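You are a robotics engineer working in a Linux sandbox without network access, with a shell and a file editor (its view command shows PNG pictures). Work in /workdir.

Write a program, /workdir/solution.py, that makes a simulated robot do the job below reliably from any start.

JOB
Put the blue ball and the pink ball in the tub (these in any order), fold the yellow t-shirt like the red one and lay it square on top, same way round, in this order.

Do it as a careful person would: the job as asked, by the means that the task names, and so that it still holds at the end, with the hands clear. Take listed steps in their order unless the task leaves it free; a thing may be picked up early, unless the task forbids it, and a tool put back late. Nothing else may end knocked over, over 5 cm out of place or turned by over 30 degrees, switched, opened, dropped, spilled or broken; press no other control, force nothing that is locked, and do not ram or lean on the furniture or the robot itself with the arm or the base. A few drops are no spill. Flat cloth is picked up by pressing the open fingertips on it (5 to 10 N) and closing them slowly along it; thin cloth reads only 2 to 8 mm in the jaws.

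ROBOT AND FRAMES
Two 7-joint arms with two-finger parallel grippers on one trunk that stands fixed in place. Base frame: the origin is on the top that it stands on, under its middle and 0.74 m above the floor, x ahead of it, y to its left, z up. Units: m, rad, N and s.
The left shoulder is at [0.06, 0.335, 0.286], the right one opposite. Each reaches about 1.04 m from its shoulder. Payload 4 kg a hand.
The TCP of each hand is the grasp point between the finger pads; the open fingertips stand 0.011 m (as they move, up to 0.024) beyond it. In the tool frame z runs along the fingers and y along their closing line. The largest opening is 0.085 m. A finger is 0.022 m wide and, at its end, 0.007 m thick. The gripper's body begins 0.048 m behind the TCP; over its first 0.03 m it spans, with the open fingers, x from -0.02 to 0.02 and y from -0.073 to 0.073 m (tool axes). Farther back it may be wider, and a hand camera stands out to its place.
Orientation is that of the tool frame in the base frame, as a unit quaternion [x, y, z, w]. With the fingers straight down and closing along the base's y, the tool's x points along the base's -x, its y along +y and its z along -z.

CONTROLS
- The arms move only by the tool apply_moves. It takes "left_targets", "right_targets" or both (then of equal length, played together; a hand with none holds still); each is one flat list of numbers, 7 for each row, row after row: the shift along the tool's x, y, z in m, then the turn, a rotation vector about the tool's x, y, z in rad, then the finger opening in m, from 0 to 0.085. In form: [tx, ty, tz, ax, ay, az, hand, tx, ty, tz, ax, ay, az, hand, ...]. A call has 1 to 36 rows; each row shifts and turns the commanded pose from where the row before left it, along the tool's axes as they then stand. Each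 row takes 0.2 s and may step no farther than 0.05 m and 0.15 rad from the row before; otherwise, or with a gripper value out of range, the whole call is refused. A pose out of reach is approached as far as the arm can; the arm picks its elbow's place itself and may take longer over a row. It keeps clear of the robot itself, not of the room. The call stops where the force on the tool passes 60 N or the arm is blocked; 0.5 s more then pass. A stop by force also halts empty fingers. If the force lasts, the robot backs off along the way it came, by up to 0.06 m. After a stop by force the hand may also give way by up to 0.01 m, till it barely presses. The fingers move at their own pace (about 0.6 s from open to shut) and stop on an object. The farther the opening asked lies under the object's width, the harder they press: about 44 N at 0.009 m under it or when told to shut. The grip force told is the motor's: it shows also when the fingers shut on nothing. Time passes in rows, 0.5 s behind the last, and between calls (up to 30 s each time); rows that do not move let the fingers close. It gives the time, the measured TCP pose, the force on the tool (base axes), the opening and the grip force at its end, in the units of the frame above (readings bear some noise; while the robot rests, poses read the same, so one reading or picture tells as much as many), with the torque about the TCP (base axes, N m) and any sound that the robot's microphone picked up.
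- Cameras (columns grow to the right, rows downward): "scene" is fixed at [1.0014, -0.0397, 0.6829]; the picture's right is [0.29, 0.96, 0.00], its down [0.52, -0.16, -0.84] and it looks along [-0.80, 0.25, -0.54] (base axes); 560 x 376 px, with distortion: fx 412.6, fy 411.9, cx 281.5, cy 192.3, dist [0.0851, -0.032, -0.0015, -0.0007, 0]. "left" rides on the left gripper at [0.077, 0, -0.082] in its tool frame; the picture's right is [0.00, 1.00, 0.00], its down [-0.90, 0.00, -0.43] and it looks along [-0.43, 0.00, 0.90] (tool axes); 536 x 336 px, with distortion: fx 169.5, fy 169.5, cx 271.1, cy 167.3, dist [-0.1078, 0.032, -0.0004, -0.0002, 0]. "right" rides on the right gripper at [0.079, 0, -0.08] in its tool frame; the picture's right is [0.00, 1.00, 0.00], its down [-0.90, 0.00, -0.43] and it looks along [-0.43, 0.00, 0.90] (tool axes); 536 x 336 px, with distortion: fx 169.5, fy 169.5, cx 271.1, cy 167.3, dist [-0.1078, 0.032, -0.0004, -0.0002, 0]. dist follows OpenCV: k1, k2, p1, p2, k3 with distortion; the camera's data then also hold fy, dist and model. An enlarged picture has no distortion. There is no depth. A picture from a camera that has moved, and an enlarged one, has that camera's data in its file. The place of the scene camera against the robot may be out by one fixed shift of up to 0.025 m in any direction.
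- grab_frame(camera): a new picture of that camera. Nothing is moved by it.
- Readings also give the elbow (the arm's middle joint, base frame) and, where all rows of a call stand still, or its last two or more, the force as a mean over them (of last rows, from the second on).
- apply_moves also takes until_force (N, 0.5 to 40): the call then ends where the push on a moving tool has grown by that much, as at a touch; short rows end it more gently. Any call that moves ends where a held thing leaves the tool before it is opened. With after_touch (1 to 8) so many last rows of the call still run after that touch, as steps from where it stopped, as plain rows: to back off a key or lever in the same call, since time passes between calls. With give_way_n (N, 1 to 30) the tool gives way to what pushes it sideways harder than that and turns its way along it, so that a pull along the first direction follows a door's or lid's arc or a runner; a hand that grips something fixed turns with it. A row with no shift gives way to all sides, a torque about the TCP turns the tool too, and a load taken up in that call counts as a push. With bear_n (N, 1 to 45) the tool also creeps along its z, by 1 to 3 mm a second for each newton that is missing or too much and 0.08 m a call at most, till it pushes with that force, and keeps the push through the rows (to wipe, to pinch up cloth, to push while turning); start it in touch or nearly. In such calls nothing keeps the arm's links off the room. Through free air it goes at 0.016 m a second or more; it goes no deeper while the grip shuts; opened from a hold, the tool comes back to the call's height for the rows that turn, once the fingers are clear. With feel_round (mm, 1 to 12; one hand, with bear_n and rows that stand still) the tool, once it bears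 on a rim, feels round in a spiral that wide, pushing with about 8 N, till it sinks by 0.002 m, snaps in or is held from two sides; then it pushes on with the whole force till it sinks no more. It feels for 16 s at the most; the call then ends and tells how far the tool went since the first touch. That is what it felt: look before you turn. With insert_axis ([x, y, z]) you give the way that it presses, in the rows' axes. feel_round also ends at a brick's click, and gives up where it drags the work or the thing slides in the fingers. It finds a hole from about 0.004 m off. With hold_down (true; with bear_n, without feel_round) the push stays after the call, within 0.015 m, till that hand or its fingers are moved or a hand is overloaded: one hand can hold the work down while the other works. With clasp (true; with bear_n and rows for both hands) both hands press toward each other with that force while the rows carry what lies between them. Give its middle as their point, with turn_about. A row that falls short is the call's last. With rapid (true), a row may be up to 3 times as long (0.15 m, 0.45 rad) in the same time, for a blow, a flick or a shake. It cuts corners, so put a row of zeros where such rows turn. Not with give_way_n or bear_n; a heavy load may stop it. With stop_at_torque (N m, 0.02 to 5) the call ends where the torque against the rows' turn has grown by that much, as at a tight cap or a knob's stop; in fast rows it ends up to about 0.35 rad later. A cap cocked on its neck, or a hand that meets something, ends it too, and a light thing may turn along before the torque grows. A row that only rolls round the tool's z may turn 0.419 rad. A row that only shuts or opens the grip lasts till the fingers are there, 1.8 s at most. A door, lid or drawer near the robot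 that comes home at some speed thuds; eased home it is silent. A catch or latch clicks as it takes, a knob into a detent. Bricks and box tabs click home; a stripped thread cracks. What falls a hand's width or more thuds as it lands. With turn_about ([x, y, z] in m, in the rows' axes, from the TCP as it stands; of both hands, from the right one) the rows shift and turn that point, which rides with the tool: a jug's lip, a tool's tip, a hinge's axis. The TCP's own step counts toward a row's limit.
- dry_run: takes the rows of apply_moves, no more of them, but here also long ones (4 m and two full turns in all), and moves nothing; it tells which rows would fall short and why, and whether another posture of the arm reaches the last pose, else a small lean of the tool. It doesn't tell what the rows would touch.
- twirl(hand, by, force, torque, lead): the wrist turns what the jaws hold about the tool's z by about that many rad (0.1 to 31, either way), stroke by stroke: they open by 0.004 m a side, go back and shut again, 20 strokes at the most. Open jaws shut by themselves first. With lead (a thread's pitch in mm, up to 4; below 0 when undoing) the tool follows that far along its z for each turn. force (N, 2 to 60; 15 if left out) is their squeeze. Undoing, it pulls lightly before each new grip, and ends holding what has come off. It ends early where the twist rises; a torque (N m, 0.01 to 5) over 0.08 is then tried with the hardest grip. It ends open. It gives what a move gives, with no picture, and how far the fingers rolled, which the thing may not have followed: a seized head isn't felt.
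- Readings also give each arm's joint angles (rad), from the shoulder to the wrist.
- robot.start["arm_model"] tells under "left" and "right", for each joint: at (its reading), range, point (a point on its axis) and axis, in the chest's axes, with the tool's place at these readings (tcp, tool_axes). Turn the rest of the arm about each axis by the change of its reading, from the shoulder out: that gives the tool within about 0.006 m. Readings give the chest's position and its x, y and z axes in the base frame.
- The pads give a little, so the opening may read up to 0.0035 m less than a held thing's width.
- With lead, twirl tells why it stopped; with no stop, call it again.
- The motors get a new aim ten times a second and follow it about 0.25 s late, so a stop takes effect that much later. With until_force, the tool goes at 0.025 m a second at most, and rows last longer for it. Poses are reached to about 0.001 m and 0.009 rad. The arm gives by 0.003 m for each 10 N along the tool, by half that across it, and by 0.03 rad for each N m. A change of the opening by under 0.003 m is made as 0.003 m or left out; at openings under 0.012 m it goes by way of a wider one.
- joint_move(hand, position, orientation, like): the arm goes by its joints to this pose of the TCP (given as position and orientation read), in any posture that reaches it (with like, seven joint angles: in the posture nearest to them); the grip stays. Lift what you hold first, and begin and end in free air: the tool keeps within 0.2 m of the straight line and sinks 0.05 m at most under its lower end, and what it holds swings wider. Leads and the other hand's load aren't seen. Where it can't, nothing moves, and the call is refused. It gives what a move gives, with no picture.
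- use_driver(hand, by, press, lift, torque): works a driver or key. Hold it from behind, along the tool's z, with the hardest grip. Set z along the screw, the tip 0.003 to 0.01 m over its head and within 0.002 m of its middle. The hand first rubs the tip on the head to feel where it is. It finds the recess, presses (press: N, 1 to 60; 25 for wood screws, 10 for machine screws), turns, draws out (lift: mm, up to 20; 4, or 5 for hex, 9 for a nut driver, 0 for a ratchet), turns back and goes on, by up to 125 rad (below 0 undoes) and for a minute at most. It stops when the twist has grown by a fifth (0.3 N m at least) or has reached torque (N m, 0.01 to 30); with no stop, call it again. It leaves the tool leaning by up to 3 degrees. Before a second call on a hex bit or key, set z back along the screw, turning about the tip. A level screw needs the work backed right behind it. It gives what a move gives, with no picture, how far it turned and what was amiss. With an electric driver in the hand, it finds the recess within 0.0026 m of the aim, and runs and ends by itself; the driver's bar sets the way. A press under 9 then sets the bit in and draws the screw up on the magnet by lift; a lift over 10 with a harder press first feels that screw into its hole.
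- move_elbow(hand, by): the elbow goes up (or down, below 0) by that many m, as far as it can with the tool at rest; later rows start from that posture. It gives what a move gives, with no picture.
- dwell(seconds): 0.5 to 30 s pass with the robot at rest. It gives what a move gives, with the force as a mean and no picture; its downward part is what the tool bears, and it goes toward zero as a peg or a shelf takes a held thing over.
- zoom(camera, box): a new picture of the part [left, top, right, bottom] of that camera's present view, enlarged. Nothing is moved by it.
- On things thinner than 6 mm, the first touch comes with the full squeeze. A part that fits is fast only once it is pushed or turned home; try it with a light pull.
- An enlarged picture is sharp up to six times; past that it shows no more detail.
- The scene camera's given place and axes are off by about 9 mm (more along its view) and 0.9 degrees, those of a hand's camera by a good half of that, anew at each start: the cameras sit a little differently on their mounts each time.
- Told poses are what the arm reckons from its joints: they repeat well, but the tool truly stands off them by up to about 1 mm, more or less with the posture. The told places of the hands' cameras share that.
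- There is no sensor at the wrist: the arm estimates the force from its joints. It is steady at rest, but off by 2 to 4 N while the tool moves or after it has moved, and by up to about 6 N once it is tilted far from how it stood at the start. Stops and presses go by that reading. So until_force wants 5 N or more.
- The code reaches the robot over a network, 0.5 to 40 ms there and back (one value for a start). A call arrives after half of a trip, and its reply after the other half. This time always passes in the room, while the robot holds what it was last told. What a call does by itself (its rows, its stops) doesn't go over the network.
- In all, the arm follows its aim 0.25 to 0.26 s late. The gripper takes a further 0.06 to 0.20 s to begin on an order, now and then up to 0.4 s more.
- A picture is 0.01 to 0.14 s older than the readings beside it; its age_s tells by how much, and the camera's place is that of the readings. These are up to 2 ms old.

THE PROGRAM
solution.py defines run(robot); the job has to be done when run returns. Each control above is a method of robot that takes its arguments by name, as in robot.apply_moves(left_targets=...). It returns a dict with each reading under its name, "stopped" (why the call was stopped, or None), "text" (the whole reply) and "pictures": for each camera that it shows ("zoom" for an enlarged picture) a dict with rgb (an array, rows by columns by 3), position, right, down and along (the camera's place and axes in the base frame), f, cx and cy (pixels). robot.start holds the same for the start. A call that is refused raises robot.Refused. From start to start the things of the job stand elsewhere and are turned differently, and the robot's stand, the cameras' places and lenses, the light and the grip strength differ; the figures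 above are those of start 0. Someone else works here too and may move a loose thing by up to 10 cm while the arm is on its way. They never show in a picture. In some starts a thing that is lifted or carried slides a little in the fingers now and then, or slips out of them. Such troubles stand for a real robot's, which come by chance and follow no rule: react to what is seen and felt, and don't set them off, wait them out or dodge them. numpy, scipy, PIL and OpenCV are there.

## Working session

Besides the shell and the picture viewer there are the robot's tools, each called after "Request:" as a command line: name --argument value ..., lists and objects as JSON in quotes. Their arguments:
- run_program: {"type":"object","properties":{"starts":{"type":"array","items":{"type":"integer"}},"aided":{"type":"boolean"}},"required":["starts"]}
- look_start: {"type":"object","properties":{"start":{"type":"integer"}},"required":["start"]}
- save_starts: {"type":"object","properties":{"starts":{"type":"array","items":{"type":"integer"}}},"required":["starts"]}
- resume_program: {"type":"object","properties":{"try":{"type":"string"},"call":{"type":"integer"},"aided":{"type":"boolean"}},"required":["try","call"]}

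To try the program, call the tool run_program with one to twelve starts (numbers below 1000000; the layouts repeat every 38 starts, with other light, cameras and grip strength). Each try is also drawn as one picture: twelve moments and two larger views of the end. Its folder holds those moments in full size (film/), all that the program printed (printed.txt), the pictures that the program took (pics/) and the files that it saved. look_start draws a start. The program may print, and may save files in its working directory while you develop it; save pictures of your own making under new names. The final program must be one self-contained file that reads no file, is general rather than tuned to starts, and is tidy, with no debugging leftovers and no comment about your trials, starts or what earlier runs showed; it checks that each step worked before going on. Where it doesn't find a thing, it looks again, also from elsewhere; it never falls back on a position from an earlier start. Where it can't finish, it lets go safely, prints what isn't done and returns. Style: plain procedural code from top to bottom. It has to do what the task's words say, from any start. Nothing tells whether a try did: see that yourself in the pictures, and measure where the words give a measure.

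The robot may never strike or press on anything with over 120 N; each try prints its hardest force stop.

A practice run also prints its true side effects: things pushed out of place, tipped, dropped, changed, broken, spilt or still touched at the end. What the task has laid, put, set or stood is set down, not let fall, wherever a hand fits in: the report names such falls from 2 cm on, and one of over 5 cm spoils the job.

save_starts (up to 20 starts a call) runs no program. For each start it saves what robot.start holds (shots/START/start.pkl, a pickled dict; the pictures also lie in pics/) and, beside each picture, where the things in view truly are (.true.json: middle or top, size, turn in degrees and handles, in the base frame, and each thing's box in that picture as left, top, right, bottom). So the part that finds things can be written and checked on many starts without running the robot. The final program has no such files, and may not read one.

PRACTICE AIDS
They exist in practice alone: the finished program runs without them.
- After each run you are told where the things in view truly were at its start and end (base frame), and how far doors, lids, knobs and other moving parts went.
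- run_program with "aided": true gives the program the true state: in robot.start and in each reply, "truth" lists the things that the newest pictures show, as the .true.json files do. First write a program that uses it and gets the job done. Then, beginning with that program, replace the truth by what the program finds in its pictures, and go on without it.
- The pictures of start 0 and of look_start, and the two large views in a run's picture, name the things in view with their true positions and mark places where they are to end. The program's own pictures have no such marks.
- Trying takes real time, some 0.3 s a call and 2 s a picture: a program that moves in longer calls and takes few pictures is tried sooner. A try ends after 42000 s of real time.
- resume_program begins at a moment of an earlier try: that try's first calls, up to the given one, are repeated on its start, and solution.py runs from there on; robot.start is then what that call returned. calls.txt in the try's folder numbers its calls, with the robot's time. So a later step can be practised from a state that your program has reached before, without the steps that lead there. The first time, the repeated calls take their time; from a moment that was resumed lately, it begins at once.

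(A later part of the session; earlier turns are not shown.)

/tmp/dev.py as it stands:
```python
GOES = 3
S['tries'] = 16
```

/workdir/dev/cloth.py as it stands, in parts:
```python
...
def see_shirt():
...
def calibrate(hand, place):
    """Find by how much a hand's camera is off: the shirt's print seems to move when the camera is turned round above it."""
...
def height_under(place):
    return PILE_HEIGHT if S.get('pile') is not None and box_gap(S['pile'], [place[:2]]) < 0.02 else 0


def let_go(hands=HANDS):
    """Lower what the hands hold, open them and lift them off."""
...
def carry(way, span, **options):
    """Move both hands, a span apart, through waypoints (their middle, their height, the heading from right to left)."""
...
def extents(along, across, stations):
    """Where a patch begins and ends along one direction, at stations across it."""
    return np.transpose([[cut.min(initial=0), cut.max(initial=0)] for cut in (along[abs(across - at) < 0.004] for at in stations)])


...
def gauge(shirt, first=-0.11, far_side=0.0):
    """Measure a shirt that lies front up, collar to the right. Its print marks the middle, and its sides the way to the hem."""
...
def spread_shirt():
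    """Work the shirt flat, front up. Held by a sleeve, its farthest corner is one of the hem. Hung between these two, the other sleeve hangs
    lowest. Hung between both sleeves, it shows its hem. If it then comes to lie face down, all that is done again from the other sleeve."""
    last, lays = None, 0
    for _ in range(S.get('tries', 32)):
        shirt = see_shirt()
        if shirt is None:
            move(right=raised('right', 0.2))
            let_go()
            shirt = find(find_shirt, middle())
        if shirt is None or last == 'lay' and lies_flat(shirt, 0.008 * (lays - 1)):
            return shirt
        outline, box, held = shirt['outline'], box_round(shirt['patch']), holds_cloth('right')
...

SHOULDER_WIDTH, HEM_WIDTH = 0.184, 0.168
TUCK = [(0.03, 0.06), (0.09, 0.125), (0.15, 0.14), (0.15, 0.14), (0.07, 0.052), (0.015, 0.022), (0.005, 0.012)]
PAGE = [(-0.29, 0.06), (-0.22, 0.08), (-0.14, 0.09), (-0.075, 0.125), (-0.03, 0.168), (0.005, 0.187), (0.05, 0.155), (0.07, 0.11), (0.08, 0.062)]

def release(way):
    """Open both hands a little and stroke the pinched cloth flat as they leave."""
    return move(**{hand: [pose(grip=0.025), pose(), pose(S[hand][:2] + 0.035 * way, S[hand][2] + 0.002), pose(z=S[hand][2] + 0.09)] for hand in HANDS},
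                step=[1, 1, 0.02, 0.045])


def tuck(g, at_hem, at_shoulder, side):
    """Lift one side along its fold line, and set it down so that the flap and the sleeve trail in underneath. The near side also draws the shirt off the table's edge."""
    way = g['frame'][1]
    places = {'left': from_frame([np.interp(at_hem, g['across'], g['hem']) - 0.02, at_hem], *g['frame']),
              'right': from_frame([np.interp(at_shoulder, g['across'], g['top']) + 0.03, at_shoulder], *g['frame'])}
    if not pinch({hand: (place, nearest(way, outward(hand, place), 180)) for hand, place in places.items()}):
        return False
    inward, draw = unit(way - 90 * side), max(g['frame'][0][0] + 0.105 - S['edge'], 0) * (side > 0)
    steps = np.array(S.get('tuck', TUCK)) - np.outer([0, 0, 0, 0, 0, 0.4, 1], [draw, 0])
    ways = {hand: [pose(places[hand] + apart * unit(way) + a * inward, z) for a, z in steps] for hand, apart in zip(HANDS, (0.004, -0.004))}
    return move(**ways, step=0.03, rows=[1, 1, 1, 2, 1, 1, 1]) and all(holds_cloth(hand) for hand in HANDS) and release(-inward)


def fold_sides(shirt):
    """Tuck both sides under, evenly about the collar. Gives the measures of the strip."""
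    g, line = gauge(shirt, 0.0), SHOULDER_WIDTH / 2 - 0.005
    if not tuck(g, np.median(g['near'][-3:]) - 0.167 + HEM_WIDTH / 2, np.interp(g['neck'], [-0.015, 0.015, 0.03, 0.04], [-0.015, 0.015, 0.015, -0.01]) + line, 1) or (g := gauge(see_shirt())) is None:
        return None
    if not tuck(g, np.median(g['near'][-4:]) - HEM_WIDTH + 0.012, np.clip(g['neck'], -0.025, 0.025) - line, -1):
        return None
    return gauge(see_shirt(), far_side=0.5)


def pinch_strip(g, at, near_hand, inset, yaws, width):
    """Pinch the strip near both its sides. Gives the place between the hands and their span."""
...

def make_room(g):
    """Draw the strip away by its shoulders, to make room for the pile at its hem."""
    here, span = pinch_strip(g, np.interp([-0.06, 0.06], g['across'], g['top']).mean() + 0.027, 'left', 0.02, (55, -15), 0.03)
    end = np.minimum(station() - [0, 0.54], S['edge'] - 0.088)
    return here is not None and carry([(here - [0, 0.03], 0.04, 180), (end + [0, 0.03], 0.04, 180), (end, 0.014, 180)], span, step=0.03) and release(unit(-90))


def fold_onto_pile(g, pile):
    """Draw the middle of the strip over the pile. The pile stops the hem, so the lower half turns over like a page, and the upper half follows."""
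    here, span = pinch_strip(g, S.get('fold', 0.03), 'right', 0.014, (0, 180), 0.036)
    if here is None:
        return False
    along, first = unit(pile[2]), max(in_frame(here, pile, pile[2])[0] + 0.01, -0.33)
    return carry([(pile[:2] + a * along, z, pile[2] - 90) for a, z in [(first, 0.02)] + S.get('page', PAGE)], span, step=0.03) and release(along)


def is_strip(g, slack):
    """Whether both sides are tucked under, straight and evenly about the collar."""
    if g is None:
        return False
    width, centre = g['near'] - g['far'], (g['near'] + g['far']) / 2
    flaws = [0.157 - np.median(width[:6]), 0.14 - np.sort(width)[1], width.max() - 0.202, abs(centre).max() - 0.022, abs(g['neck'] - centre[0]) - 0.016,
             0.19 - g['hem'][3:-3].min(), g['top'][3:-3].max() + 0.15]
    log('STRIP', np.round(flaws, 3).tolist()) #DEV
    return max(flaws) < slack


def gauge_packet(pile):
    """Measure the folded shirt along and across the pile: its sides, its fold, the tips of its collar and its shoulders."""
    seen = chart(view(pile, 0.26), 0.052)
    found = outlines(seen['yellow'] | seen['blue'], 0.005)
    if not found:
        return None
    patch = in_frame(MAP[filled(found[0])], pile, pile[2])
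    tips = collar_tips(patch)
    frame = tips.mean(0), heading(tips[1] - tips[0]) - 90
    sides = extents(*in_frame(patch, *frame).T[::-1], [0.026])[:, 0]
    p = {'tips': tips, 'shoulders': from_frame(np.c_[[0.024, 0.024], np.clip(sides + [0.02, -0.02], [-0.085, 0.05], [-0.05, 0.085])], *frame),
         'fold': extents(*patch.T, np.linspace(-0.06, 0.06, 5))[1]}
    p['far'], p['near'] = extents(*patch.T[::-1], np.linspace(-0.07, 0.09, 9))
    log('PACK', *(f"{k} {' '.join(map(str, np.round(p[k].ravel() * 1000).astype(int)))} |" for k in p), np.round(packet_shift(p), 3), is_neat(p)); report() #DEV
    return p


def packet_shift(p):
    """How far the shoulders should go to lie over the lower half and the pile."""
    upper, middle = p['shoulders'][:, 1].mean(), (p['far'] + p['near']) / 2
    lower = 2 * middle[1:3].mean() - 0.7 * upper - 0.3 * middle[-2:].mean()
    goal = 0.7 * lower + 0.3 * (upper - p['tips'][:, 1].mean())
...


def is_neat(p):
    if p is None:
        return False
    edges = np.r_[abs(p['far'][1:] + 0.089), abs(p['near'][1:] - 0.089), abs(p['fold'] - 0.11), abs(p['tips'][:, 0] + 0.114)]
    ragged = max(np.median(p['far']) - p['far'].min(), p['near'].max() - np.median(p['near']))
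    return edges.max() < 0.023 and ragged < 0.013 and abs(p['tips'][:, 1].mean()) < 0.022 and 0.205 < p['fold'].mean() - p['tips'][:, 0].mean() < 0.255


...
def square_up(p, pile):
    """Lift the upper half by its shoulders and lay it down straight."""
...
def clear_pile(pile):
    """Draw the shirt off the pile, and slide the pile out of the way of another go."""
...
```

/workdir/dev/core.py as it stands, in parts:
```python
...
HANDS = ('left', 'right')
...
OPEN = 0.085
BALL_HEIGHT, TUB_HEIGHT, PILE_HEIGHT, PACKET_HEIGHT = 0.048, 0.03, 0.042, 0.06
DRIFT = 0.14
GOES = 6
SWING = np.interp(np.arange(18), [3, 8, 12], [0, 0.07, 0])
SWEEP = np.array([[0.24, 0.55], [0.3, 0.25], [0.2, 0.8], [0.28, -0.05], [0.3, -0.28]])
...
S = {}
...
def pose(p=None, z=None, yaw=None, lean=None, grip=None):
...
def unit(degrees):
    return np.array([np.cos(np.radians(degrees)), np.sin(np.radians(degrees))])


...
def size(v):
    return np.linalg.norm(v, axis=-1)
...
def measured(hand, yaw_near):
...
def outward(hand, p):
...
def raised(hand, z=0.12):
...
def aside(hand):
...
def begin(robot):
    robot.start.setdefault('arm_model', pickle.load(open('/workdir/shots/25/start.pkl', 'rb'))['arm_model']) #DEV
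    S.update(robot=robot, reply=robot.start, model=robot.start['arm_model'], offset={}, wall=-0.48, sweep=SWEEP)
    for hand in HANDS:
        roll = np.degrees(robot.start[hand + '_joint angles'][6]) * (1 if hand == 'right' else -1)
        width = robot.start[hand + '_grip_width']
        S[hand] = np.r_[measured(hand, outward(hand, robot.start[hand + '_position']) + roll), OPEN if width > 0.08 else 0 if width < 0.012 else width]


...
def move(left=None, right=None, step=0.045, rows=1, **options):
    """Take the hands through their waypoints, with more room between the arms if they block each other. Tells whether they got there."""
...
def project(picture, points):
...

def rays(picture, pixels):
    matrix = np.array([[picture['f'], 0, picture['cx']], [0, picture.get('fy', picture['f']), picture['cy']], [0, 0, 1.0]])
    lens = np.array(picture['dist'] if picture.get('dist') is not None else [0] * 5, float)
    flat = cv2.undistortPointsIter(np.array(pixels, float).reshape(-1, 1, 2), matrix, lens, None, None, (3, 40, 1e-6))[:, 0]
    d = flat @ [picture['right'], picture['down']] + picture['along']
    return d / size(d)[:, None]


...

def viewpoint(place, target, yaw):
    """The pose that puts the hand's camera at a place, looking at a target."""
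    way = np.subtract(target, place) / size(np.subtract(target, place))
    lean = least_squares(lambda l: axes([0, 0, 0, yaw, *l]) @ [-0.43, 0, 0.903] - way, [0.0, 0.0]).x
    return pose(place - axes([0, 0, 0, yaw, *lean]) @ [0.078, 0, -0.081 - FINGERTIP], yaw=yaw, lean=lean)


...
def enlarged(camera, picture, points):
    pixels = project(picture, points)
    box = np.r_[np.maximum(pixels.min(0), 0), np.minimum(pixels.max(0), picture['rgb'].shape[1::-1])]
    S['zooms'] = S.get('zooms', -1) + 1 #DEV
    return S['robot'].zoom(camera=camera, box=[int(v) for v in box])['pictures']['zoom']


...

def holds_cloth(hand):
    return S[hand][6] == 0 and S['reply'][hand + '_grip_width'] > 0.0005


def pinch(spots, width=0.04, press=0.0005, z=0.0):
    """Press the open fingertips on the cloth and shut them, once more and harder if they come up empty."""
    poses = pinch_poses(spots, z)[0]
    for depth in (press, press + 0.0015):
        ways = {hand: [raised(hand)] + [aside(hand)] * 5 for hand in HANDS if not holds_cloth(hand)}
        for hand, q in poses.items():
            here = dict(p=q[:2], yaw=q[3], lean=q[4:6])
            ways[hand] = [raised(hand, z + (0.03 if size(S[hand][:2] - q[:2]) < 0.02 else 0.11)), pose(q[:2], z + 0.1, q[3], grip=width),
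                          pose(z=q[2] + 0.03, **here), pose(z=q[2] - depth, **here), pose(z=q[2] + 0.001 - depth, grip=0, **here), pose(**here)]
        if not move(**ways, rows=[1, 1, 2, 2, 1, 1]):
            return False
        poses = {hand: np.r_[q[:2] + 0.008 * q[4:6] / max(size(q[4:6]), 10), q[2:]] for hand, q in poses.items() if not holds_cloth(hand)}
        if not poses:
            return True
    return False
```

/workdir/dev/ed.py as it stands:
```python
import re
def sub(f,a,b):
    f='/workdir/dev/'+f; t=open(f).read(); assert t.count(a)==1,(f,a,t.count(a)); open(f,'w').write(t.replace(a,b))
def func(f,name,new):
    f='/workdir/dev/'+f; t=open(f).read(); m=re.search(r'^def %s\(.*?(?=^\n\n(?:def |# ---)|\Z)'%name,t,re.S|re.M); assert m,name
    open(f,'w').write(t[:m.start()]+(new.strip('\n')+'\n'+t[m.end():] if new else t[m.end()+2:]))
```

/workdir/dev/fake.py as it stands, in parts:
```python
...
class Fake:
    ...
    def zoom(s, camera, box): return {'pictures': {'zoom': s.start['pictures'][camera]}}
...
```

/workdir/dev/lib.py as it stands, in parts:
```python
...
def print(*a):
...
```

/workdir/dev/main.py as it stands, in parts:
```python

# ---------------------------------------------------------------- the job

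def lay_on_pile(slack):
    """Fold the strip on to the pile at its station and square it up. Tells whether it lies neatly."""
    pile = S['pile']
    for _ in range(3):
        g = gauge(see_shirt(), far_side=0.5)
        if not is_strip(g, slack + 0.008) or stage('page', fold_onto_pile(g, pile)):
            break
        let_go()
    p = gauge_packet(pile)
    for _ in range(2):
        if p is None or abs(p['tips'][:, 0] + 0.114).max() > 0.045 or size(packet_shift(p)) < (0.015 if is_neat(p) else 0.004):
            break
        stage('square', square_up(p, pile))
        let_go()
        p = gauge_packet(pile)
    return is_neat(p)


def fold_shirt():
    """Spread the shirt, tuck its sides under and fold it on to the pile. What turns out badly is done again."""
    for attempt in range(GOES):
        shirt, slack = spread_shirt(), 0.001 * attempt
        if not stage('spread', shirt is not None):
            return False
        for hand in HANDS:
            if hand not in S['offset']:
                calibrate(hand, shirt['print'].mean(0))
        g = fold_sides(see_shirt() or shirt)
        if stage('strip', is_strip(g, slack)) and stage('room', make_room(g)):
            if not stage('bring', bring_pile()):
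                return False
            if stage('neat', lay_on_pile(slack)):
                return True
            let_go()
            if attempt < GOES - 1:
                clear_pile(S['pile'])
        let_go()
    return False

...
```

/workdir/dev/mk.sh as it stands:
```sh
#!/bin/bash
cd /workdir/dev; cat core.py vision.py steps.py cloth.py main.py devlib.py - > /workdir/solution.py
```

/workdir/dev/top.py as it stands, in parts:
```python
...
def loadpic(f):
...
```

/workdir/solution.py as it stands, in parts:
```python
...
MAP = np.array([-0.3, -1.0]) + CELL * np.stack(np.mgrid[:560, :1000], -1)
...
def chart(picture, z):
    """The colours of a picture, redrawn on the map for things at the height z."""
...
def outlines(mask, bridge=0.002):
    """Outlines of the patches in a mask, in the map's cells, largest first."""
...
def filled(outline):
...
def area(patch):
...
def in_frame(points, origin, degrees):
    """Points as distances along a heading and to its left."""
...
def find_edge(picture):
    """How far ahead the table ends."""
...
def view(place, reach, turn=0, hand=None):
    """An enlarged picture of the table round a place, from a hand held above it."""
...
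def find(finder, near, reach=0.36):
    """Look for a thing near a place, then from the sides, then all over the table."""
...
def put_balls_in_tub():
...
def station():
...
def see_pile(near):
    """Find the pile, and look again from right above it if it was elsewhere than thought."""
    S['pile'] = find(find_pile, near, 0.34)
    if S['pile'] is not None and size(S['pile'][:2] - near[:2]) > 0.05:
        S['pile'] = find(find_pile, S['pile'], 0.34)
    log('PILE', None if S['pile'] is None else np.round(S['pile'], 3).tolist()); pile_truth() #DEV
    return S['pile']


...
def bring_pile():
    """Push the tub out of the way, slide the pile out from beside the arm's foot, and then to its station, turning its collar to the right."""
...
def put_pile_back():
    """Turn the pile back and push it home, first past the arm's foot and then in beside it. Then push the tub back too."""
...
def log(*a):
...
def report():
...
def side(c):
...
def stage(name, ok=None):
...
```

```bash
cd /workdir/dev; sed -n '100,104p' ../runs/058_start26/calls.txt | cut -c1-260; ls ../runs/058_start26; python - <<'EOF'
from ed import *
sub('core.py', """def holds_cloth(hand):
    return S[hand][6] == 0 and S['reply'][hand + '_grip_width'] > 0.0005""", """def holds_cloth(hand, least=0.0003):
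    return S[hand][6] == 0 and S['reply'][hand + '_grip_width'] > least""")
sub('core.py', "q[2:]] for hand, q in poses.items() if not holds_cloth(hand)}\n        if not poses:\n            return True\n    return False",
 "q[2:]] for hand, q in poses.items() if not holds_cloth(hand, 0.001)}\n        if not poses:\n            break\n    return all(map(holds_cloth, poses))")
sub('core.py', "ways = {hand: [raised(hand)] + [aside(hand)] * 5 for hand in HANDS if not holds_cloth(hand)}\n", "if any(map(holds_cloth, poses)):\n            move(**{hand: pose(lean=S[hand][4:6], grip=width) for hand in poses})\n        ways = {hand: [raised(hand)] + [aside(hand)] * 5 for hand in HANDS if not holds_cloth(hand)}\n")
sub('core.py', "once more and harder if they come up empty.", "once more and harder if they catch little or nothing.")
sub('core.py', """    pixels = project(picture, points)
    box = np.r_[np.maximum(pixels.min(0), 0), np.minimum(pixels.max(0), picture['rgb'].shape[1::-1])]
""", """    pixels, whole = project(picture, points), np.array(picture['rgb'].shape[1::-1])
    corner = np.clip(pixels.min(0), 0, whole - 60)
    box = np.r_[corner, np.clip(pixels.max(0), corner + 60, whole)]
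""")
sub('core.py', """        width = robot.start[hand + '_grip_width']
        S[hand] = np.r_[measured(hand, outward(hand, robot.start[hand + '_position']) + roll), OPEN if width > 0.08 else 0 if width < 0.012 else width]
""", """        S[hand] = np.r_[measured(hand, outward(hand, robot.start[hand + '_position']) + roll), OPEN]
        width = robot.start[hand + '_grip_width']; S[hand][6] = OPEN if width > 0.08 else 0 if width < 0.012 else width #DEV
""")
sub('core.py', "offset={}, wall=-0.48, sweep=SWEEP)", "offset={}, wall=-0.48, sweep=SWEEP, edge=None, pile=None)")
sub('cloth.py', "S.get('pile') is not None", "S['pile'] is not None")
sub('cloth.py', "0.184, 0.168", "0.182, 0.168")
sub('cloth.py', "width.max() - 0.202", "width.max() - 0.184")
sub('cloth.py', "(0.07, 0.11), (0.08, 0.062)]", "(0.073, 0.11), (0.084, 0.062)]")
sub('cloth.py', "S.get('tuck', TUCK)", "TUCK"); sub('cloth.py', "S.get('fold', 0.03)", "0.03"); sub('cloth.py', "S.get('page', PAGE)", "PAGE")
sub('cloth.py', "S.get('tries', 32)", "SPREADING_MOVES"); sub('core.py', "GOES = 6\n", "GOES, SPREADING_MOVES = 6, 32\n")
func('cloth.py', 'fold_sides', '''def fold_sides():
    """Tuck both sides under, evenly about the collar. Gives the measures of the strip."""
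    line = SHOULDER_WIDTH / 2 - 0.005
    g = gauge(see_shirt(), 0.0)
    if g is None:
        return None
    neck = np.interp(g['neck'], [-0.015, 0.015, 0.03, 0.04], [-0.015, 0.015, 0.015, -0.01])
    if not tuck(g, np.median(g['near'][-3:]) - 0.167 + HEM_WIDTH / 2, neck + line, 1):
        return None
    g = gauge(see_shirt())
    if g is None or not tuck(g, np.median(g['near'][-4:]) - HEM_WIDTH + 0.012, np.clip(g['neck'], -0.025, 0.025) - line, -1):
        return None
    return gauge(see_shirt(), far_side=0.5)
''')
func('cloth.py', 'make_room', '''def make_room(g, slack):
    """Draw the strip away by its shoulders, to make room for the pile at its hem."""
    end = np.minimum(station() - [0, 0.54], S['edge'] - 0.088)
    for _ in range(3):
        here, span = pinch_strip(g, np.interp([-0.06, 0.06], g['across'], g['top']).mean() + 0.027, 'left', 0.02, (55, -15), 0.03)
        if here is not None and carry([(here - [0, 0.03], 0.04, 180), (end + [0, 0.03], 0.04, 180), (end, 0.014, 180)], span, step=0.03):
            release(unit(-90))
        let_go()
        g = gauge(see_shirt(), far_side=0.5)
        if not is_strip(g, slack):
            break
        if g['frame'][0][1] < end[1] + 0.19:
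            return True
    return False
''')
sub('cloth.py', """    seen = chart(view(pile, 0.26), 0.052)
    found = outlines(seen['yellow'] | seen['blue'], 0.005)
    if not found:
        return None
    patch = in_frame(MAP[filled(found[0])], pile, pile[2])
""", """    seen = chart(view(pile, 0.26), 0.052)
    found = outlines(seen['yellow'] | seen['blue'], 0.005)
    yellow = outlines(seen['yellow'] & filled(found[0])) if found else []
    if not yellow:
        return None
    patch, hull = (in_frame(MAP[filled(outline)], pile, pile[2]) for outline in (found[0], cv2.convexHull(np.concatenate(yellow))))
""")
sub('cloth.py', "'fold': extents(*patch.T, np.linspace(-0.06, 0.06, 5))[1]}", "'fold': extents(*hull.T, np.linspace(-0.06, 0.05, 5))[1], 'uncovered': area(MAP[seen['red'] & (size(MAP - pile[:2]) < 0.2)])}")
sub('cloth.py', "its sides, its fold, the tips of its collar and its shoulders.", "its sides, its fold, the tips of its collar, its shoulders and the red that shows.")
sub('cloth.py', "np.round(p[k].ravel() * 1000)", "np.round(np.ravel(p[k]) * 1000)")
sub('cloth.py', "    return edges.max() < 0.023 and ragged < 0.013 and abs(p['tips'][:, 1].mean()) < 0.022 and 0.205 < p['fold'].mean() - p['tips'][:, 0].mean() < 0.255",
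"    length = p['fold'].mean() - p['tips'][:, 0].mean()\n    return edges.max() < 0.023 and ragged < 0.013 and abs(p['tips'][:, 1].mean()) < 0.022 and 0.205 < length < 0.25 and p['uncovered'] < 0.004")
open('main.py','w').write('''

# ---------------------------------------------------------------- the job

def lay_on_pile(slack):
    """Fold the strip on to the pile at its station and square it up. Tells whether it lies neatly."""
    pile = S['pile']
    for _ in range(3):
        g = gauge(see_shirt(), far_side=0.5)
        if not is_strip(g, slack) or stage('page', fold_onto_pile(g, pile)):
            break
        let_go()
    p = gauge_packet(pile)
    for _ in range(2):
        if p is None or abs(p['tips'][:, 0] + 0.114).max() > 0.045 or size(packet_shift(p)) < (0.018 if is_neat(p) else 0.004):
            break
        stage('square', square_up(p, pile))
        let_go()
        p = gauge_packet(pile)
    return is_neat(p)


def fold_shirt():
    """Spread the shirt, tuck its sides under and fold it on to the pile. What turns out badly is done again."""
    for attempt in range(GOES):
        shirt, slack = spread_shirt(), 0.001 * attempt
        if not stage('spread', shirt is not None): return False #DEV
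        if shirt is None:
            return False
        for hand in HANDS:
            if hand not in S['offset']:
                calibrate(hand, shirt['print'].mean(0))
        g = fold_sides()
        if stage('strip', is_strip(g, slack)) and stage('room', make_room(g, slack + 0.006)):
            if not stage('bring', bring_pile()):
                return False
            if stage('neat', lay_on_pile(slack + 0.012)):
                return True
            if attempt < GOES - 1:
                clear_pile(S['pile'])
        let_go()
    return False


def do_job(undone):
    """The steps in their order. What is still to be done stands in the set undone."""
    tubs = [tub for tub in map(find_tub, S['robot'].start['pictures'].values()) if tub is not None]
    table_ahead = not tubs or tubs[0][1] > 0
    if not table_ahead:
        S.update(wall=-np.inf, sweep=np.outer([0.75, 0.9, 0.55], tubs[0][:2]))
    if not stage('balls', put_balls_in_tub()):
        return
    undone.discard(BALLS)
    if table_ahead:
        S['edge'] = find_edge(S['wide']) or find(lambda _: find_edge(S['wide']), SWEEP[1])
        stage('edge', S['edge']) #DEV
    if S['edge'] is not None and fold_shirt():
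        undone.discard(SHIRT)
    if 'home' in S:
        undone.add(PLACES)
        if stage('back', put_pile_back()):
            undone.discard(PLACES)
        view(S['home'], 0.26); report(); side(S['home']) #DEV
        if S['pile'] is None or S['pile'][5] != PACKET_HEIGHT:
            undone.add(SHIRT)
        if not put_balls_in_tub():
            undone.add(BALLS)


def run(robot):
    begin(robot)
    undone = {BALLS, SHIRT}
    try:
        do_job(undone)
    except robot.Refused as refusal:
        print('A call was refused:', refusal)
    if S['edge'] is not None:
        let_go()
    move(**{hand: raised(hand, 0.25) for hand in HANDS})
    for what in sorted(undone):
        print('Not done:', what)
''')
sub('core.py', "S = {}\n", "BALLS = 'the balls are not both in the tub'\nSHIRT = 'the yellow t-shirt does not lie neatly folded on the pile'\nPLACES = 'the pile and the tub are not both back in their places'\nS = {}  # The robot, its last reply, the poses of the hands, and where things were last seen.\n")
open('final.py','w').write('''"""build the clean solution.py"""
import re
t = ''.join(open('/workdir/dev/%s.py' % n).read() for n in ('core', 'vision', 'steps', 'cloth', 'main'))
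t = ''.join(l for l in t.splitlines(True) if '#DEV' not in l).replace("S['robot'].Refused as refusal", "S['robot'].Refused")
while m := re.search(r"stage\\('\\w+', ", t):
    depth, i = 1, m.end()
    while depth: depth += {'(': 1, ')': -1}.get(t[i], 0); i += 1
    t = t[:m.start()] + t[m.end():i - 1] + t[i:]
open('/workdir/solution.py', 'w').write(t)
''')
EOF
printf "GOES, SPREADING_MOVES = 3, 16\n" > /tmp/dev.py; ./mk.sh < /tmp/dev.py; cd /tmp; python - <<'EOF'
import sys,glob,re; sys.path[:0]=['/workdir','/workdir/dev']
import solution as m, numpy as np
from top import loadpic
m.log=lambda *a:0; m.report=lambda:0
for d in sorted(glob.glob('/workdir/runs/05[78]_*')):
    t=open(d+'/log.txt').read(); zs=sorted(glob.glob(d+'/pics/*zoom.png'))
    off=re.search(r'CAL left \[.*?\] \[.*?\] \[(.*?)\]',t)
    for x in re.finditer(r'PACK.* (True|False)\n(?:.*\n){2,3}?PIC (\d+)',t):
        pile=np.array(eval(re.findall(r'PILE (\[.*\])',t[:x.start()])[-1])); pic=loadpic(zs[int(x[2])]); pic['position']=np.array(pic['position'])-np.r_[np.array(off[1].split(),float),0]
        m.view=lambda *a:pic; p=m.gauge_packet(pile)
        print(d[14:].replace('start',''),np.round(p['fold']*1000).astype(int),round(p['uncovered'],4),x[1][0],str(m.is_neat(p))[0],end='; ')
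EOF
```

```text
100 266.2 s apply_moves
101 268.9 s apply_moves
102 272.1 s joint_move
103 273.3 s apply_moves
104 276.2 s joint_move
calls.txt
film
film.png
log.txt
pics
printed.txt
solution.py
057_11 [107 107 107 107 107] 0.0001 T T; 057_11 [99 99 99 97 95] 0.0001 T T; 057_23 [93 93 95 97 99] 0.0003 T T; 057_37 [ 97  99  99 101 103] 0.0004 F F; 057_37 [87 87 87 87 85] 0.006 F F; 057_37 [83 83 83 83 81] 0.0068 F F; 057_7 [116 118 122 124 126] 0.0 T T; 058_14 [101 101 103 103 103] 0.0 T T; 058_15 [108 110 110 112 112] 0.0 F F; 058_15 [ 92  96 100 100 100] 0.0002 F F; 058_15 [86 92 96 96 96] 0.0004 F F; 058_15 [103 105 107 109 111] 0.0011 F T; 058_15 [ 93  95  97  99 101] 0.0015 F T; 058_15 [85 87 89 93 93] 0.0019 F F; 058_16 [ 98 102 104 106 108] 0.0 F T; 058_16 [103 105 107 109 111] 0.0 T T; 058_17 [105 107 107 109 109] 0.0 T T; 058_18 [ 99 101 101 103 103] 0.0 T T; 058_20 [110 110 110 108 108] 0.0001 T T; 058_20 [100 100  98  98  96] 0.0001 T T; 058_22 [111 111 111 111 109] 0.0 F F; 058_22 [101 101 101  99  97] 0.0001 F F; 058_22 [99 99 99 99 97] 0.0003 F F; 058_22 [106 107 106 105 107] 0.0 T T; 058_24 [ 99  99 101 101 101] 0.0 T T; 058_25 [89 89 89 89 89] 0.0004 F F; 058_25 [73 73 73 71 71] 0.0015 F F; 058_25 [ 99  99  99 101 101] 0.0001 F T; 058_25 [107 111 113 117 117] 0.0003 T T; 058_26 [105 105 105 105 105] 0.0 T T; 058_28 [107 107 109 109 109] 0.0 T T; 058_5 [111 111 111 109 109] 0.0 T T; 
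```

```bash
cd /workdir/dev; python - <<'EOF'
from ed import *
sub('cloth.py', "    patch, hull = (in_frame(MAP[filled(outline)], pile, pile[2]) for outline in (found[0], cv2.convexHull(np.concatenate(yellow))))\n",
"""    hull = filled(cv2.convexHull(np.concatenate(yellow)))
    uncovered = area(MAP[(seen['red'] | seen['blue']) & ~hull & (size(MAP - pile[:2]) < 0.2)])
    patch, hull = (in_frame(MAP[mask], pile, pile[2]) for mask in (filled(found[0]), hull))
""")
sub('cloth.py', "'uncovered': area(MAP[seen['red'] & (size(MAP - pile[:2]) < 0.2)])}", "'uncovered': uncovered}")
sub('cloth.py', "p['uncovered'] < 0.004", "p['uncovered'] < 0.0025")
sub('cloth.py', "its shoulders and the red that shows.", "its shoulders and what it leaves uncovered.")
EOF
./mk.sh < /tmp/dev.py; cd /tmp; cat > /tmp/pk.py <<'EOF'
import sys,glob,re; sys.path[:0]=['/workdir','/workdir/dev']
import solution as m, numpy as np
from top import loadpic
m.log=lambda *a:0; m.report=lambda:0
for d in sorted(glob.glob('/workdir/runs/05[78]_*')):
    t=open(d+'/log.txt').read(); zs=sorted(glob.glob(d+'/pics/*zoom.png'))
    off=re.search(r'CAL left \[.*?\] \[.*?\] \[(.*?)\]',t)
    for x in re.finditer(r'PACK.* (True|False)\n(?:.*\n){2,3}?PIC (\d+)',t):
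        pile=np.array(eval(re.findall(r'PILE (\[.*\])',t[:x.start()])[-1])); pic=loadpic(zs[int(x[2])]); pic['position']=np.array(pic['position'])-np.r_[np.array(off[1].split(),float),0]
        m.view=lambda *a:pic; p=m.gauge_packet(pile)
        print(d[23:],round(p['uncovered']*1e4),str(m.is_neat(p))[0],end='; ')
EOF
python /tmp/pk.py; cd /workdir; python dev/final.py; python -m pyflakes solution.py 2>&1 | head; python - <<'EOF'
import ast,builtins,re
t=open('/workdir/solution.py').read(); tree=ast.parse(t)
import solution as m, dis, types
def names(c):
    for i in dis.get_instructions(c):
        if i.opname=='LOAD_GLOBAL': yield i.argval
    for k in c.co_consts:
        if isinstance(k,types.CodeType): yield from names(k)
used=set(names(compile(t,'s','exec')))
print('\nundefined',[n for n in used if not hasattr(m,n) and not hasattr(builtins,n)]); print('unused',[n for n in vars(m) if n not in used and not n.startswith('__')])
print(len(t.splitlines()),max(map(len,t.splitlines())), re.findall(r'log\(|stage|pickle|open\(|DEV',t))
EOF
sed -n '/^def pinch(/,/^# ---/p' solution.py; tail -72 solution.py | head -40
```

```text
11 0 T; 11 2 T; 23 8 T; 37 1 F; 37 75 F; 37 85 F; 7 0 T; 14 0 T; 15 0 F; 15 4 F; 15 8 F; 15 33 F; 15 44 F; 15 55 F; 16 0 T; 16 0 T; 17 0 T; 18 0 T; 20 0 T; 20 2 T; 22 0 F; 22 4 F; 22 8 F; 22 0 T; 24 1 T; 25 19 F; 25 45 F; 25 2 T; 25 0 T; 26 1 T; 28 0 T; 5 0 T; 
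python3.13: No module named pyflakes
undefined []
unused ['on_plane', 'run']
1246 170 []
def pinch(spots, width=0.04, press=0.0005, z=0.0):
    """Press the open fingertips on the cloth and shut them, once more and harder if they catch little or nothing."""
    poses = pinch_poses(spots, z)[0]
    for depth in (press, press + 0.0015):
        if any(map(holds_cloth, poses)):
            move(**{hand: pose(lean=S[hand][4:6], grip=width) for hand in poses})
        ways = {hand: [raised(hand)] + [aside(hand)] * 5 for hand in HANDS if not holds_cloth(hand)}
        for hand, q in poses.items():
            here = dict(p=q[:2], yaw=q[3], lean=q[4:6])
            ways[hand] = [raised(hand, z + (0.03 if size(S[hand][:2] - q[:2]) < 0.02 else 0.11)), pose(q[:2], z + 0.1, q[3], grip=width),
                          pose(z=q[2] + 0.03, **here), pose(z=q[2] - depth, **here), pose(z=q[2] + 0.001 - depth, grip=0, **here), pose(**here)]
        if not move(**ways, rows=[1, 1, 2, 2, 1, 1]):
            return False
        poses = {hand: np.r_[q[:2] + 0.008 * q[4:6] / max(size(q[4:6]), 10), q[2:]] for hand, q in poses.items() if not holds_cloth(hand, 0.001)}
        if not poses:
            break
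    return all(map(holds_cloth, poses))


# ---------------------------------------------------------------- finding things
    pile = S['pile']
    for _ in range(3):
        g = gauge(see_shirt(), far_side=0.5)
        if not is_strip(g, slack) or fold_onto_pile(g, pile):
            break
        let_go()
    p = gauge_packet(pile)
    for _ in range(2):
        if p is None or abs(p['tips'][:, 0] + 0.114).max() > 0.045 or size(packet_shift(p)) < (0.018 if is_neat(p) else 0.004):
            break
        square_up(p, pile)
        let_go()
        p = gauge_packet(pile)
    return is_neat(p)


def fold_shirt():
    """Spread the shirt, tuck its sides under and fold it on to the pile. What turns out badly is done again."""
    for attempt in range(GOES):
        shirt, slack = spread_shirt(), 0.001 * attempt
        if shirt is None:
            return False
        for hand in HANDS:
            if hand not in S['offset']:
                calibrate(hand, shirt['print'].mean(0))
        g = fold_sides()
        if is_strip(g, slack) and make_room(g, slack + 0.006):
            if not bring_pile():
                return False
            if lay_on_pile(slack + 0.012):
                return True
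            if attempt < GOES - 1:
                clear_pile(S['pile'])
        let_go()
    return False


def do_job(undone):
    """The steps in their order. What is still to be done stands in the set undone."""
    tubs = [tub for tub in map(find_tub, S['robot'].start['pictures'].values()) if tub is not None]
```

```bash
cd /workdir/dev; python - <<'EOF'
from ed import *
import re
t=open('core.py').read()
keep=t[t.index('def rays('):t.index('def viewpoint(')]
open('core.py','w').write(t.replace(keep,'')); open('devlib.py','a').write('\n'+keep)
sub('core.py', "GOES, SPREADING_MOVES = 6, 32\n", "PATIENCE = 2400\n")
sub('cloth.py', "    for _ in range(SPREADING_MOVES):\n", "    while S['reply']['time'] < PATIENCE:\n")
sub('main.py', """    for attempt in range(GOES):
        shirt, slack = spread_shirt(), 0.001 * attempt
        if not stage('spread', shirt is not None): return False #DEV
        if shirt is None:
            return False
""", """    slack = 0
    while (shirt := spread_shirt()) is not None:
        stage('spread', True) #DEV
""")
sub('main.py', """            if attempt < GOES - 1:
                clear_pile(S['pile'])
        let_go()
""", """            if S['reply']['time'] > PATIENCE - 300:
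                break
            clear_pile(S['pile'])
        let_go()
        slack = min(slack + 0.001, 0.005)
""")
EOF
printf "PATIENCE = 1100\n" > /tmp/dev.py; cd ..; python dev/final.py; python -c "import solution"; cp solution.py sol_v1.py
```

```text
(no output)
```

Request:
run_program --starts '[78,86,91,97,102,105,106,108,109,110,111,112]'

```text
start 78: the program ran to its end; ended at 648 s after 256 calls; force stops 0; side effects: ld tee on the floor; picture: runs/059_start78/film.png
truly, at the start (base frame, m): blue ball middle [0.22, 0.53, 0.024], turned -43.0 degrees; tub top [0.24, 0.667, 0.004], turned 100.0 degrees; pink ball middle [0.259, 0.34, 0.024], turned 57.0 degrees; yellow t-shirt middle [0.182, -0.089, 0.029], its own corners (two of the hem, then the upper outer ends) [[0.255, -0.069, 0.002], [0.225, -0.057, 0.001], [0.125, -0.115, 0.001], [0.273, -0.033, 0.002]], the middle of its top edge [0.246, -0.117, 0.036], 23% lying open; tub middle [0.24, 0.667, 0.015], turned 100.0 degrees; folded red t-shirt middle [0.043, 0.52, 0.031], turned 91.0 degrees; folded green t-shirt middle [0.033, 0.517, 0.01], turned 88.0 degrees
truly, at the end (base frame, m): blue ball middle [0.228, 0.681, 0.029], turned 0.0 degrees; tub top [0.24, 0.668, 0.004], turned 100.0 degrees; pink ball middle [0.251, 0.635, 0.028], turned -117.0 degrees; yellow t-shirt middle [0.324, -0.054, -0.714], its own corners (two of the hem, then the upper outer ends) [[0.352, 0.033, -0.731], [0.39, 0.003, -0.738], [0.271, 0.058, -0.733], [0.288, -0.104, -0.704]], the middle of its top edge [0.249, -0.027, -0.713], 18% lying open; tub middle [0.24, 0.668, 0.015], turned 100.0 degrees
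Not done: the yellow t-shirt does not lie neatly folded on the pile

start 86: the program ran to its end; ended at 430 s after 189 calls; force stops 0; side effects: ld tee on the floor; picture: runs/059_start86/film.png
truly, at the start (base frame, m): blue ball middle [0.249, 0.528, 0.024], turned 107.0 degrees; tub top [0.23, 0.675, 0.004], turned 95.0 degrees; pink ball middle [0.253, 0.26, 0.024], turned -145.0 degrees; yellow t-shirt middle [0.119, -0.13, 0.029], its own corners (two of the hem, then the upper outer ends) [[0.19, -0.105, 0.002], [0.16, -0.095, 0.001], [0.065, -0.161, 0.001], [0.206, -0.067, 0.002]], the middle of its top edge [0.186, -0.153, 0.036], 23% lying open; tub middle [0.23, 0.675, 0.015], turned 95.0 degrees
truly, at the end (base frame, m): blue ball middle [0.226, 0.689, 0.029], turned -178.0 degrees; tub top [0.229, 0.676, 0.004], turned 95.0 degrees; pink ball middle [0.228, 0.639, 0.028], turned 166.0 degrees; yellow t-shirt middle [0.361, 0.081, -0.721], its own corners (two of the hem, then the upper outer ends) [[0.366, 0.064, -0.698], [0.336, 0.189, -0.711], [0.307, 0.185, -0.739], [0.411, -0.092, -0.739]], the middle of its top edge [0.365, 0.088, -0.734], 27% lying open; tub middle [0.229, 0.676, 0.015], turned 95.0 degrees; folded red t-shirt middle [0.021, 0.564, 0.031], turned 124.0 degrees
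Not done: the yellow t-shirt does not lie neatly folded on the pile

start 91: the program ran to its end; ended at 481 s after 193 calls; force stops 0; side effects: none; picture: runs/059_start91/film.png
truly, at the start (base frame, m): blue ball middle [0.369, 0.483, 0.024], turned -143.0 degrees; tub top [0.348, 0.61, 0.004], turned 92.0 degrees; pink ball middle [0.28, 0.391, 0.024], turned -92.0 degrees; yellow t-shirt middle [0.228, -0.164, 0.029], its own corners (two of the hem, then the upper outer ends) [[0.303, -0.176, 0.002], [0.281, -0.153, 0.001], [0.166, -0.163, 0.001], [0.334, -0.151, 0.002]], the middle of its top edge [0.274, -0.216, 0.036], 23% lying open; tub middle [0.348, 0.61, 0.015], turned 92.0 degrees; folded red t-shirt middle [0.143, 0.567, 0.031], turned 107.0 degrees; folded green t-shirt middle [0.134, 0.556, 0.01], turned 104.0 degrees
truly, at the end (base frame, m): blue ball middle [0.347, 0.621, 0.029], turned -132.0 degrees; tub top [0.35, 0.607, 0.004], turned 92.0 degrees; pink ball middle [0.358, 0.57, 0.028], turned -14.0 degrees; yellow t-shirt middle [0.147, 0.564, 0.055], its own corners (two of the hem, then the upper outer ends) [[0.066, 0.54, 0.054], [0.054, 0.594, 0.05], [0.103, 0.543, 0.054], [0.11, 0.577, 0.052]], the middle of its top edge [0.036, 0.551, 0.044], 27% lying open; folded red t-shirt middle [0.139, 0.564, 0.031], turned 96.0 degrees; folded green t-shirt middle [0.127, 0.557, 0.01], turned 93.0 degrees; tub middle [0.35, 0.607, 0.015], turned 92.0 degrees

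start 97: the program ran to its end; ended at 813 s after 328 calls; force stops 0; side effects: none; picture: runs/059_start97/film.png
truly, at the start (base frame, m): blue ball middle [0.291, 0.577, 0.024], turned 58.0 degrees; tub top [0.284, 0.705, 0.004], turned -119.0 degrees; pink ball middle [0.278, 0.335, 0.024], turned -57.0 degrees; yellow t-shirt middle [0.205, -0.092, 0.029], its own corners (two of the hem, then the upper outer ends) [[0.28, -0.103, 0.002], [0.258, -0.081, 0.001], [0.143, -0.092, 0.001], [0.312, -0.077, 0.002]], the middle of its top edge [0.253, -0.144, 0.036], 23% lying open; tub middle [0.284, 0.705, 0.015], turned -119.0 degrees
truly, at the end (base frame, m): blue ball middle [0.28, 0.685, 0.029], turned 57.0 degrees; tub top [0.282, 0.702, 0.004], turned -118.0 degrees; pink ball middle [0.309, 0.734, 0.029], turned -44.0 degrees; yellow t-shirt middle [0.083, 0.552, 0.056], its own corners (two of the hem, then the upper outer ends) [[-0.004, 0.539, 0.053], [-0.002, 0.581, 0.056], [0.043, 0.552, 0.057], [0.036, 0.515, 0.054]], the middle of its top edge [-0.024, 0.524, 0.043], 27% lying open; folded red t-shirt middle [0.069, 0.548, 0.031], turned 95.0 degrees; folded green t-shirt middle [0.057, 0.541, 0.01], turned 93.0 degrees; tub middle [0.282, 0.702, 0.015], turned -118.0 degrees

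start 102: the program ran to its end; ended at 878 s after 323 calls; force stops 0; side effects: none; picture: runs/059_start102/film.png
truly, at the start (base frame, m): blue ball middle [0.277, 0.557, 0.024], turned 82.0 degrees; tub top [0.322, 0.696, 0.004], turned 98.0 degrees; pink ball middle [0.216, 0.289, 0.024], turned -51.0 degrees; yellow t-shirt middle [0.274, -0.092, 0.029], its own corners (two of the hem, then the upper outer ends) [[0.347, -0.071, 0.002], [0.317, -0.06, 0.001], [0.218, -0.118, 0.001], [0.364, -0.034, 0.002]], the middle of its top edge [0.339, -0.119, 0.036], 22% lying open; tub middle [0.322, 0.696, 0.015], turned 98.0 degrees; folded red t-shirt middle [0.05, 0.583, 0.031], turned 68.0 degrees; folded green t-shirt middle [0.04, 0.579, 0.01], turned 66.0 degrees
truly, at the end (base frame, m): blue ball middle [0.318, 0.703, 0.029], turned 145.0 degrees; tub top [0.324, 0.693, 0.004], turned 97.0 degrees; pink ball middle [0.337, 0.655, 0.028], turned 150.0 degrees; yellow t-shirt middle [0.043, 0.59, 0.053], its own corners (two of the hem, then the upper outer ends) [[-0.046, 0.559, 0.047], [-0.052, 0.613, 0.048], [-0.011, 0.562, 0.055], [0.014, 0.613, 0.054]], the middle of its top edge [-0.07, 0.605, 0.04], 29% lying open; folded red t-shirt middle [0.044, 0.589, 0.031], turned 84.0 degrees; folded green t-shirt middle [0.035, 0.593, 0.01], turned 82.0 degrees; tub middle [0.324, 0.693, 0.015], turned 97.0 degrees

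start 105: the program ran to its end; ended at 787 s after 303 calls; force stops 0; side effects: none; picture: runs/059_start105/film.png
truly, at the start (base frame, m): blue ball middle [0.292, 0.27, 0.024], turned -17.0 degrees; tub top [0.403, 0.54, 0.004], turned 92.0 degrees; pink ball middle [0.275, 0.363, 0.024], turned 39.0 degrees; yellow t-shirt middle [0.223, -0.101, 0.029], its own corners (two of the hem, then the upper outer ends) [[0.293, -0.071, 0.002], [0.262, -0.064, 0.001], [0.171, -0.134, 0.001], [0.306, -0.033, 0.002]], the middle of its top edge [0.291, -0.12, 0.036], 22% lying open; tub middle [0.403, 0.54, 0.015], turned 92.0 degrees; folded red t-shirt middle [0.165, 0.556, 0.031], turned 73.0 degrees; folded green t-shirt middle [0.156, 0.554, 0.01], turned 70.0 degrees
truly, at the end (base frame, m): blue ball middle [0.413, 0.509, 0.028], turned 7.0 degrees; tub top [0.404, 0.539, 0.004], turned 92.0 degrees; pink ball middle [0.394, 0.558, 0.029], turned 114.0 degrees; yellow t-shirt middle [0.162, 0.547, 0.054], its own corners (two of the hem, then the upper outer ends) [[0.084, 0.475, 0.043], [0.077, 0.551, 0.048], [0.141, 0.502, 0.057], [0.113, 0.561, 0.058]], the middle of its top edge [0.042, 0.563, 0.04], 28% lying open; folded red t-shirt middle [0.16, 0.56, 0.031], turned 88.0 degrees; folded green t-shirt middle [0.15, 0.558, 0.01], turned 86.0 degrees; tub middle [0.404, 0.539, 0.015], turned 92.0 degrees

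start 106: the program ran to its end; ended at 460 s after 195 calls; force stops 0; side effects: none; picture: runs/059_start106/film.png
truly, at the start (base frame, m): blue ball middle [0.361, 0.316, 0.024], turned 120.0 degrees; tub top [0.301, 0.6, 0.004], turned 91.0 degrees; pink ball middle [0.356, 0.468, 0.024], turned -103.0 degrees; yellow t-shirt middle [0.201, -0.112, 0.029], its own corners (two of the hem, then the upper outer ends) [[0.271, -0.083, 0.002], [0.241, -0.075, 0.001], [0.148, -0.145, 0.001], [0.285, -0.045, 0.002]], the middle of its top edge [0.269, -0.132, 0.036], 22% lying open; tub middle [0.301, 0.6, 0.015], turned 91.0 degrees
truly, at the end (base frame, m): blue ball middle [0.31, 0.563, 0.028], turned 148.0 degrees; tub top [0.302, 0.596, 0.004], turned 92.0 degrees; pink ball middle [0.31, 0.615, 0.029], turned -95.0 degrees; yellow t-shirt middle [0.104, 0.532, 0.056], its own corners (two of the hem, then the upper outer ends) [[0.034, 0.485, 0.048], [0.032, 0.544, 0.052], [0.075, 0.521, 0.057], [0.07, 0.537, 0.061]], the middle of its top edge [-0.015, 0.528, 0.032], 28% lying open; folded red t-shirt middle [0.108, 0.533, 0.031], turned 96.0 degrees; folded green t-shirt middle [0.096, 0.526, 0.01], turned 93.0 degrees; tub middle [0.302, 0.596, 0.015], turned 92.0 degrees

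start 108: the program ran to its end; ended at 472 s after 191 calls; force stops 0; side effects: none; picture: runs/059_start108/film.png
truly, at the start (base frame, m): blue ball middle [0.34, 0.423, 0.024], turned 72.0 degrees; tub top [0.373, 0.56, 0.004], turned 77.0 degrees; pink ball middle [0.252, 0.327, 0.024], turned 33.0 degrees; yellow t-shirt middle [0.245, -0.1, 0.029], its own corners (two of the hem, then the upper outer ends) [[0.318, -0.122, 0.002], [0.299, -0.097, 0.001], [0.184, -0.091, 0.001], [0.353, -0.102, 0.002]], the middle of its top edge [0.284, -0.158, 0.036], 22% lying open; tub middle [0.373, 0.56, 0.015], turned 77.0 degrees; folded red t-shirt middle [0.151, 0.563, 0.031], turned 110.0 degrees
truly, at the end (base frame, m): blue ball middle [0.365, 0.573, 0.029], turned 105.0 degrees; tub top [0.37, 0.559, 0.004], turned 77.0 degrees; pink ball middle [0.366, 0.519, 0.028], turned -109.0 degrees; yellow t-shirt middle [0.157, 0.568, 0.055], its own corners (two of the hem, then the upper outer ends) [[0.06, 0.533, 0.05], [0.06, 0.61, 0.055], [0.109, 0.574, 0.057], [0.135, 0.535, 0.05]], the middle of its top edge [0.053, 0.526, 0.05], 29% lying open; folded red t-shirt middle [0.148, 0.56, 0.031], turned 97.0 degrees; folded green t-shirt middle [0.135, 0.551, 0.01], turned 94.0 degrees; tub middle [0.37, 0.559, 0.015], turned 77.0 degrees

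start 109: the program ran to its end; ended at 479 s after 205 calls; force stops 0; side effects: none; picture: runs/059_start109/film.png
truly, at the start (base frame, m): blue ball middle [0.355, 0.563, 0.024], turned 84.0 degrees; tub top [0.396, 0.702, 0.004], turned 91.0 degrees; pink ball middle [0.375, 0.36, 0.024], turned 108.0 degrees; yellow t-shirt middle [0.211, -0.06, 0.029], its own corners (two of the hem, then the upper outer ends) [[0.286, -0.059, 0.002], [0.261, -0.04, 0.001], [0.15, -0.071, 0.001], [0.313, -0.028, 0.002]], the middle of its top edge [0.266, -0.103, 0.036], 22% lying open; tub middle [0.396, 0.702, 0.015], turned 91.0 degrees; folded red t-shirt middle [0.086, 0.595, 0.031], turned 70.0 degrees
truly, at the end (base frame, m): blue ball middle [0.401, 0.685, 0.029], turned 144.0 degrees; tub top [0.397, 0.696, 0.004], turned 90.0 degrees; pink ball middle [0.395, 0.734, 0.028], turned 178.0 degrees; yellow t-shirt middle [0.101, 0.602, 0.054], its own corners (two of the hem, then the upper outer ends) [[0.007, 0.59, 0.051], [0.046, 0.657, 0.051], [0.058, 0.642, 0.051], [0.061, 0.616, 0.059]], the middle of its top edge [-0.016, 0.611, 0.043], 30% lying open; folded red t-shirt middle [0.078, 0.588, 0.031], turned 82.0 degrees; folded green t-shirt middle [0.072, 0.59, 0.01], turned 81.0 degrees

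start 110: the program ran to its end; ended at 428 s after 183 calls; force stops 0; side effects: none; picture: runs/059_start110/film.png
truly, at the start (base frame, m): blue ball middle [0.32, 0.351, 0.024], turned -142.0 degrees; tub top [0.351, 0.727, 0.004], turned 65.0 degrees; pink ball middle [0.428, 0.543, 0.024], turned 148.0 degrees; yellow t-shirt middle [0.258, -0.116, 0.029], its own corners (two of the hem, then the upper outer ends) [[0.332, -0.129, 0.002], [0.311, -0.106, 0.001], [0.196, -0.114, 0.001], [0.364, -0.105, 0.002]], the middle of its top edge [0.303, -0.169, 0.036], 23% lying open; tub middle [0.351, 0.727, 0.015], turned 65.0 degrees; folded red t-shirt middle [0.106, 0.572, 0.031], turned 80.0 degrees; folded green t-shirt middle [0.096, 0.575, 0.01], turned 77.0 degrees
truly, at the end (base frame, m): blue ball middle [0.37, 0.751, 0.028], turned -101.0 degrees; tub top [0.35, 0.726, 0.004], turned 65.0 degrees; pink ball middle [0.332, 0.71, 0.031], turned -155.0 degrees; yellow t-shirt middle [0.117, 0.575, 0.055], its own corners (two of the hem, then the upper outer ends) [[0.019, 0.55, 0.048], [0.033, 0.592, 0.047], [0.07, 0.617, 0.062], [0.081, 0.602, 0.065]], the middle of its top edge [0.011, 0.552, 0.046], 26% lying open; folded red t-shirt middle [0.101, 0.567, 0.031], turned 93.0 degrees; folded green t-shirt middle [0.09, 0.562, 0.01], turned 91.0 degrees

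start 111: the program ran to its end; ended at 1555 s after 587 calls; force stops 0; side effects: none; picture: runs/059_start111/film.png
truly, at the start (base frame, m): blue ball middle [0.406, 0.501, 0.024], turned 104.0 degrees; tub top [0.364, 0.718, 0.004], turned 110.0 degrees; pink ball middle [0.34, 0.299, 0.024], turned -96.0 degrees; yellow t-shirt middle [0.299, -0.091, 0.029], its own corners (two of the hem, then the upper outer ends) [[0.372, -0.111, 0.002], [0.353, -0.086, 0.001], [0.237, -0.084, 0.001], [0.406, -0.089, 0.002]], the middle of its top edge [0.34, -0.148, 0.036], 23% lying open; tub middle [0.364, 0.718, 0.015], turned 110.0 degrees
truly, at the end (base frame, m): blue ball middle [0.356, 0.75, 0.028], turned 11.0 degrees; tub top [0.365, 0.716, 0.004], turned 110.0 degrees; pink ball middle [0.363, 0.698, 0.028], turned -177.0 degrees; yellow t-shirt middle [0.088, 0.551, 0.056], its own corners (two of the hem, then the upper outer ends) [[-0.016, 0.556, 0.043], [0.004, 0.597, 0.049], [0.114, 0.62, 0.071], [0.052, 0.581, 0.055]], the middle of its top edge [-0.013, 0.582, 0.043], 25% lying open; folded red t-shirt middle [0.086, 0.542, 0.031], turned 72.0 degrees; folded green t-shirt middle [0.08, 0.542, 0.01], turned 69.0 degrees

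start 112: the program ran to its end; ended at 500 s after 204 calls; force stops 0; side effects: none; picture: runs/059_start112/film.png
truly, at the start (base frame, m): blue ball middle [0.353, 0.343, 0.024], turned 165.0 degrees; tub top [0.406, 0.586, 0.004], turned 84.0 degrees; pink ball middle [0.41, 0.447, 0.024], turned -108.0 degrees; yellow t-shirt middle [0.278, -0.216, 0.029], its own corners (two of the hem, then the upper outer ends) [[0.343, -0.178, 0.002], [0.312, -0.174, 0.001], [0.23, -0.256, 0.001], [0.351, -0.138, 0.002]], the middle of its top edge [0.347, -0.227, 0.036], 23% lying open; tub middle [0.406, 0.586, 0.015], turned 84.0 degrees; folded red t-shirt middle [0.181, 0.587, 0.031], turned 112.0 degrees; folded green t-shirt middle [0.173, 0.579, 0.01], turned 109.0 degrees
truly, at the end (base frame, m): blue ball middle [0.399, 0.625, 0.031], turned -131.0 degrees; tub top [0.405, 0.584, 0.004], turned 84.0 degrees; pink ball middle [0.399, 0.572, 0.029], turned -39.0 degrees; yellow t-shirt middle [0.183, 0.591, 0.056], its own corners (two of the hem, then the upper outer ends) [[0.108, 0.567, 0.051], [0.088, 0.631, 0.044], [0.139, 0.599, 0.047], [0.139, 0.612, 0.057]], the middle of its top edge [0.076, 0.563, 0.043], 28% lying open; folded red t-shirt middle [0.179, 0.584, 0.031], turned 100.0 degrees; folded green t-shirt middle [0.167, 0.574, 0.01], turned 97.0 degrees; tub middle [0.405, 0.584, 0.015], turned 84.0 degrees
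```

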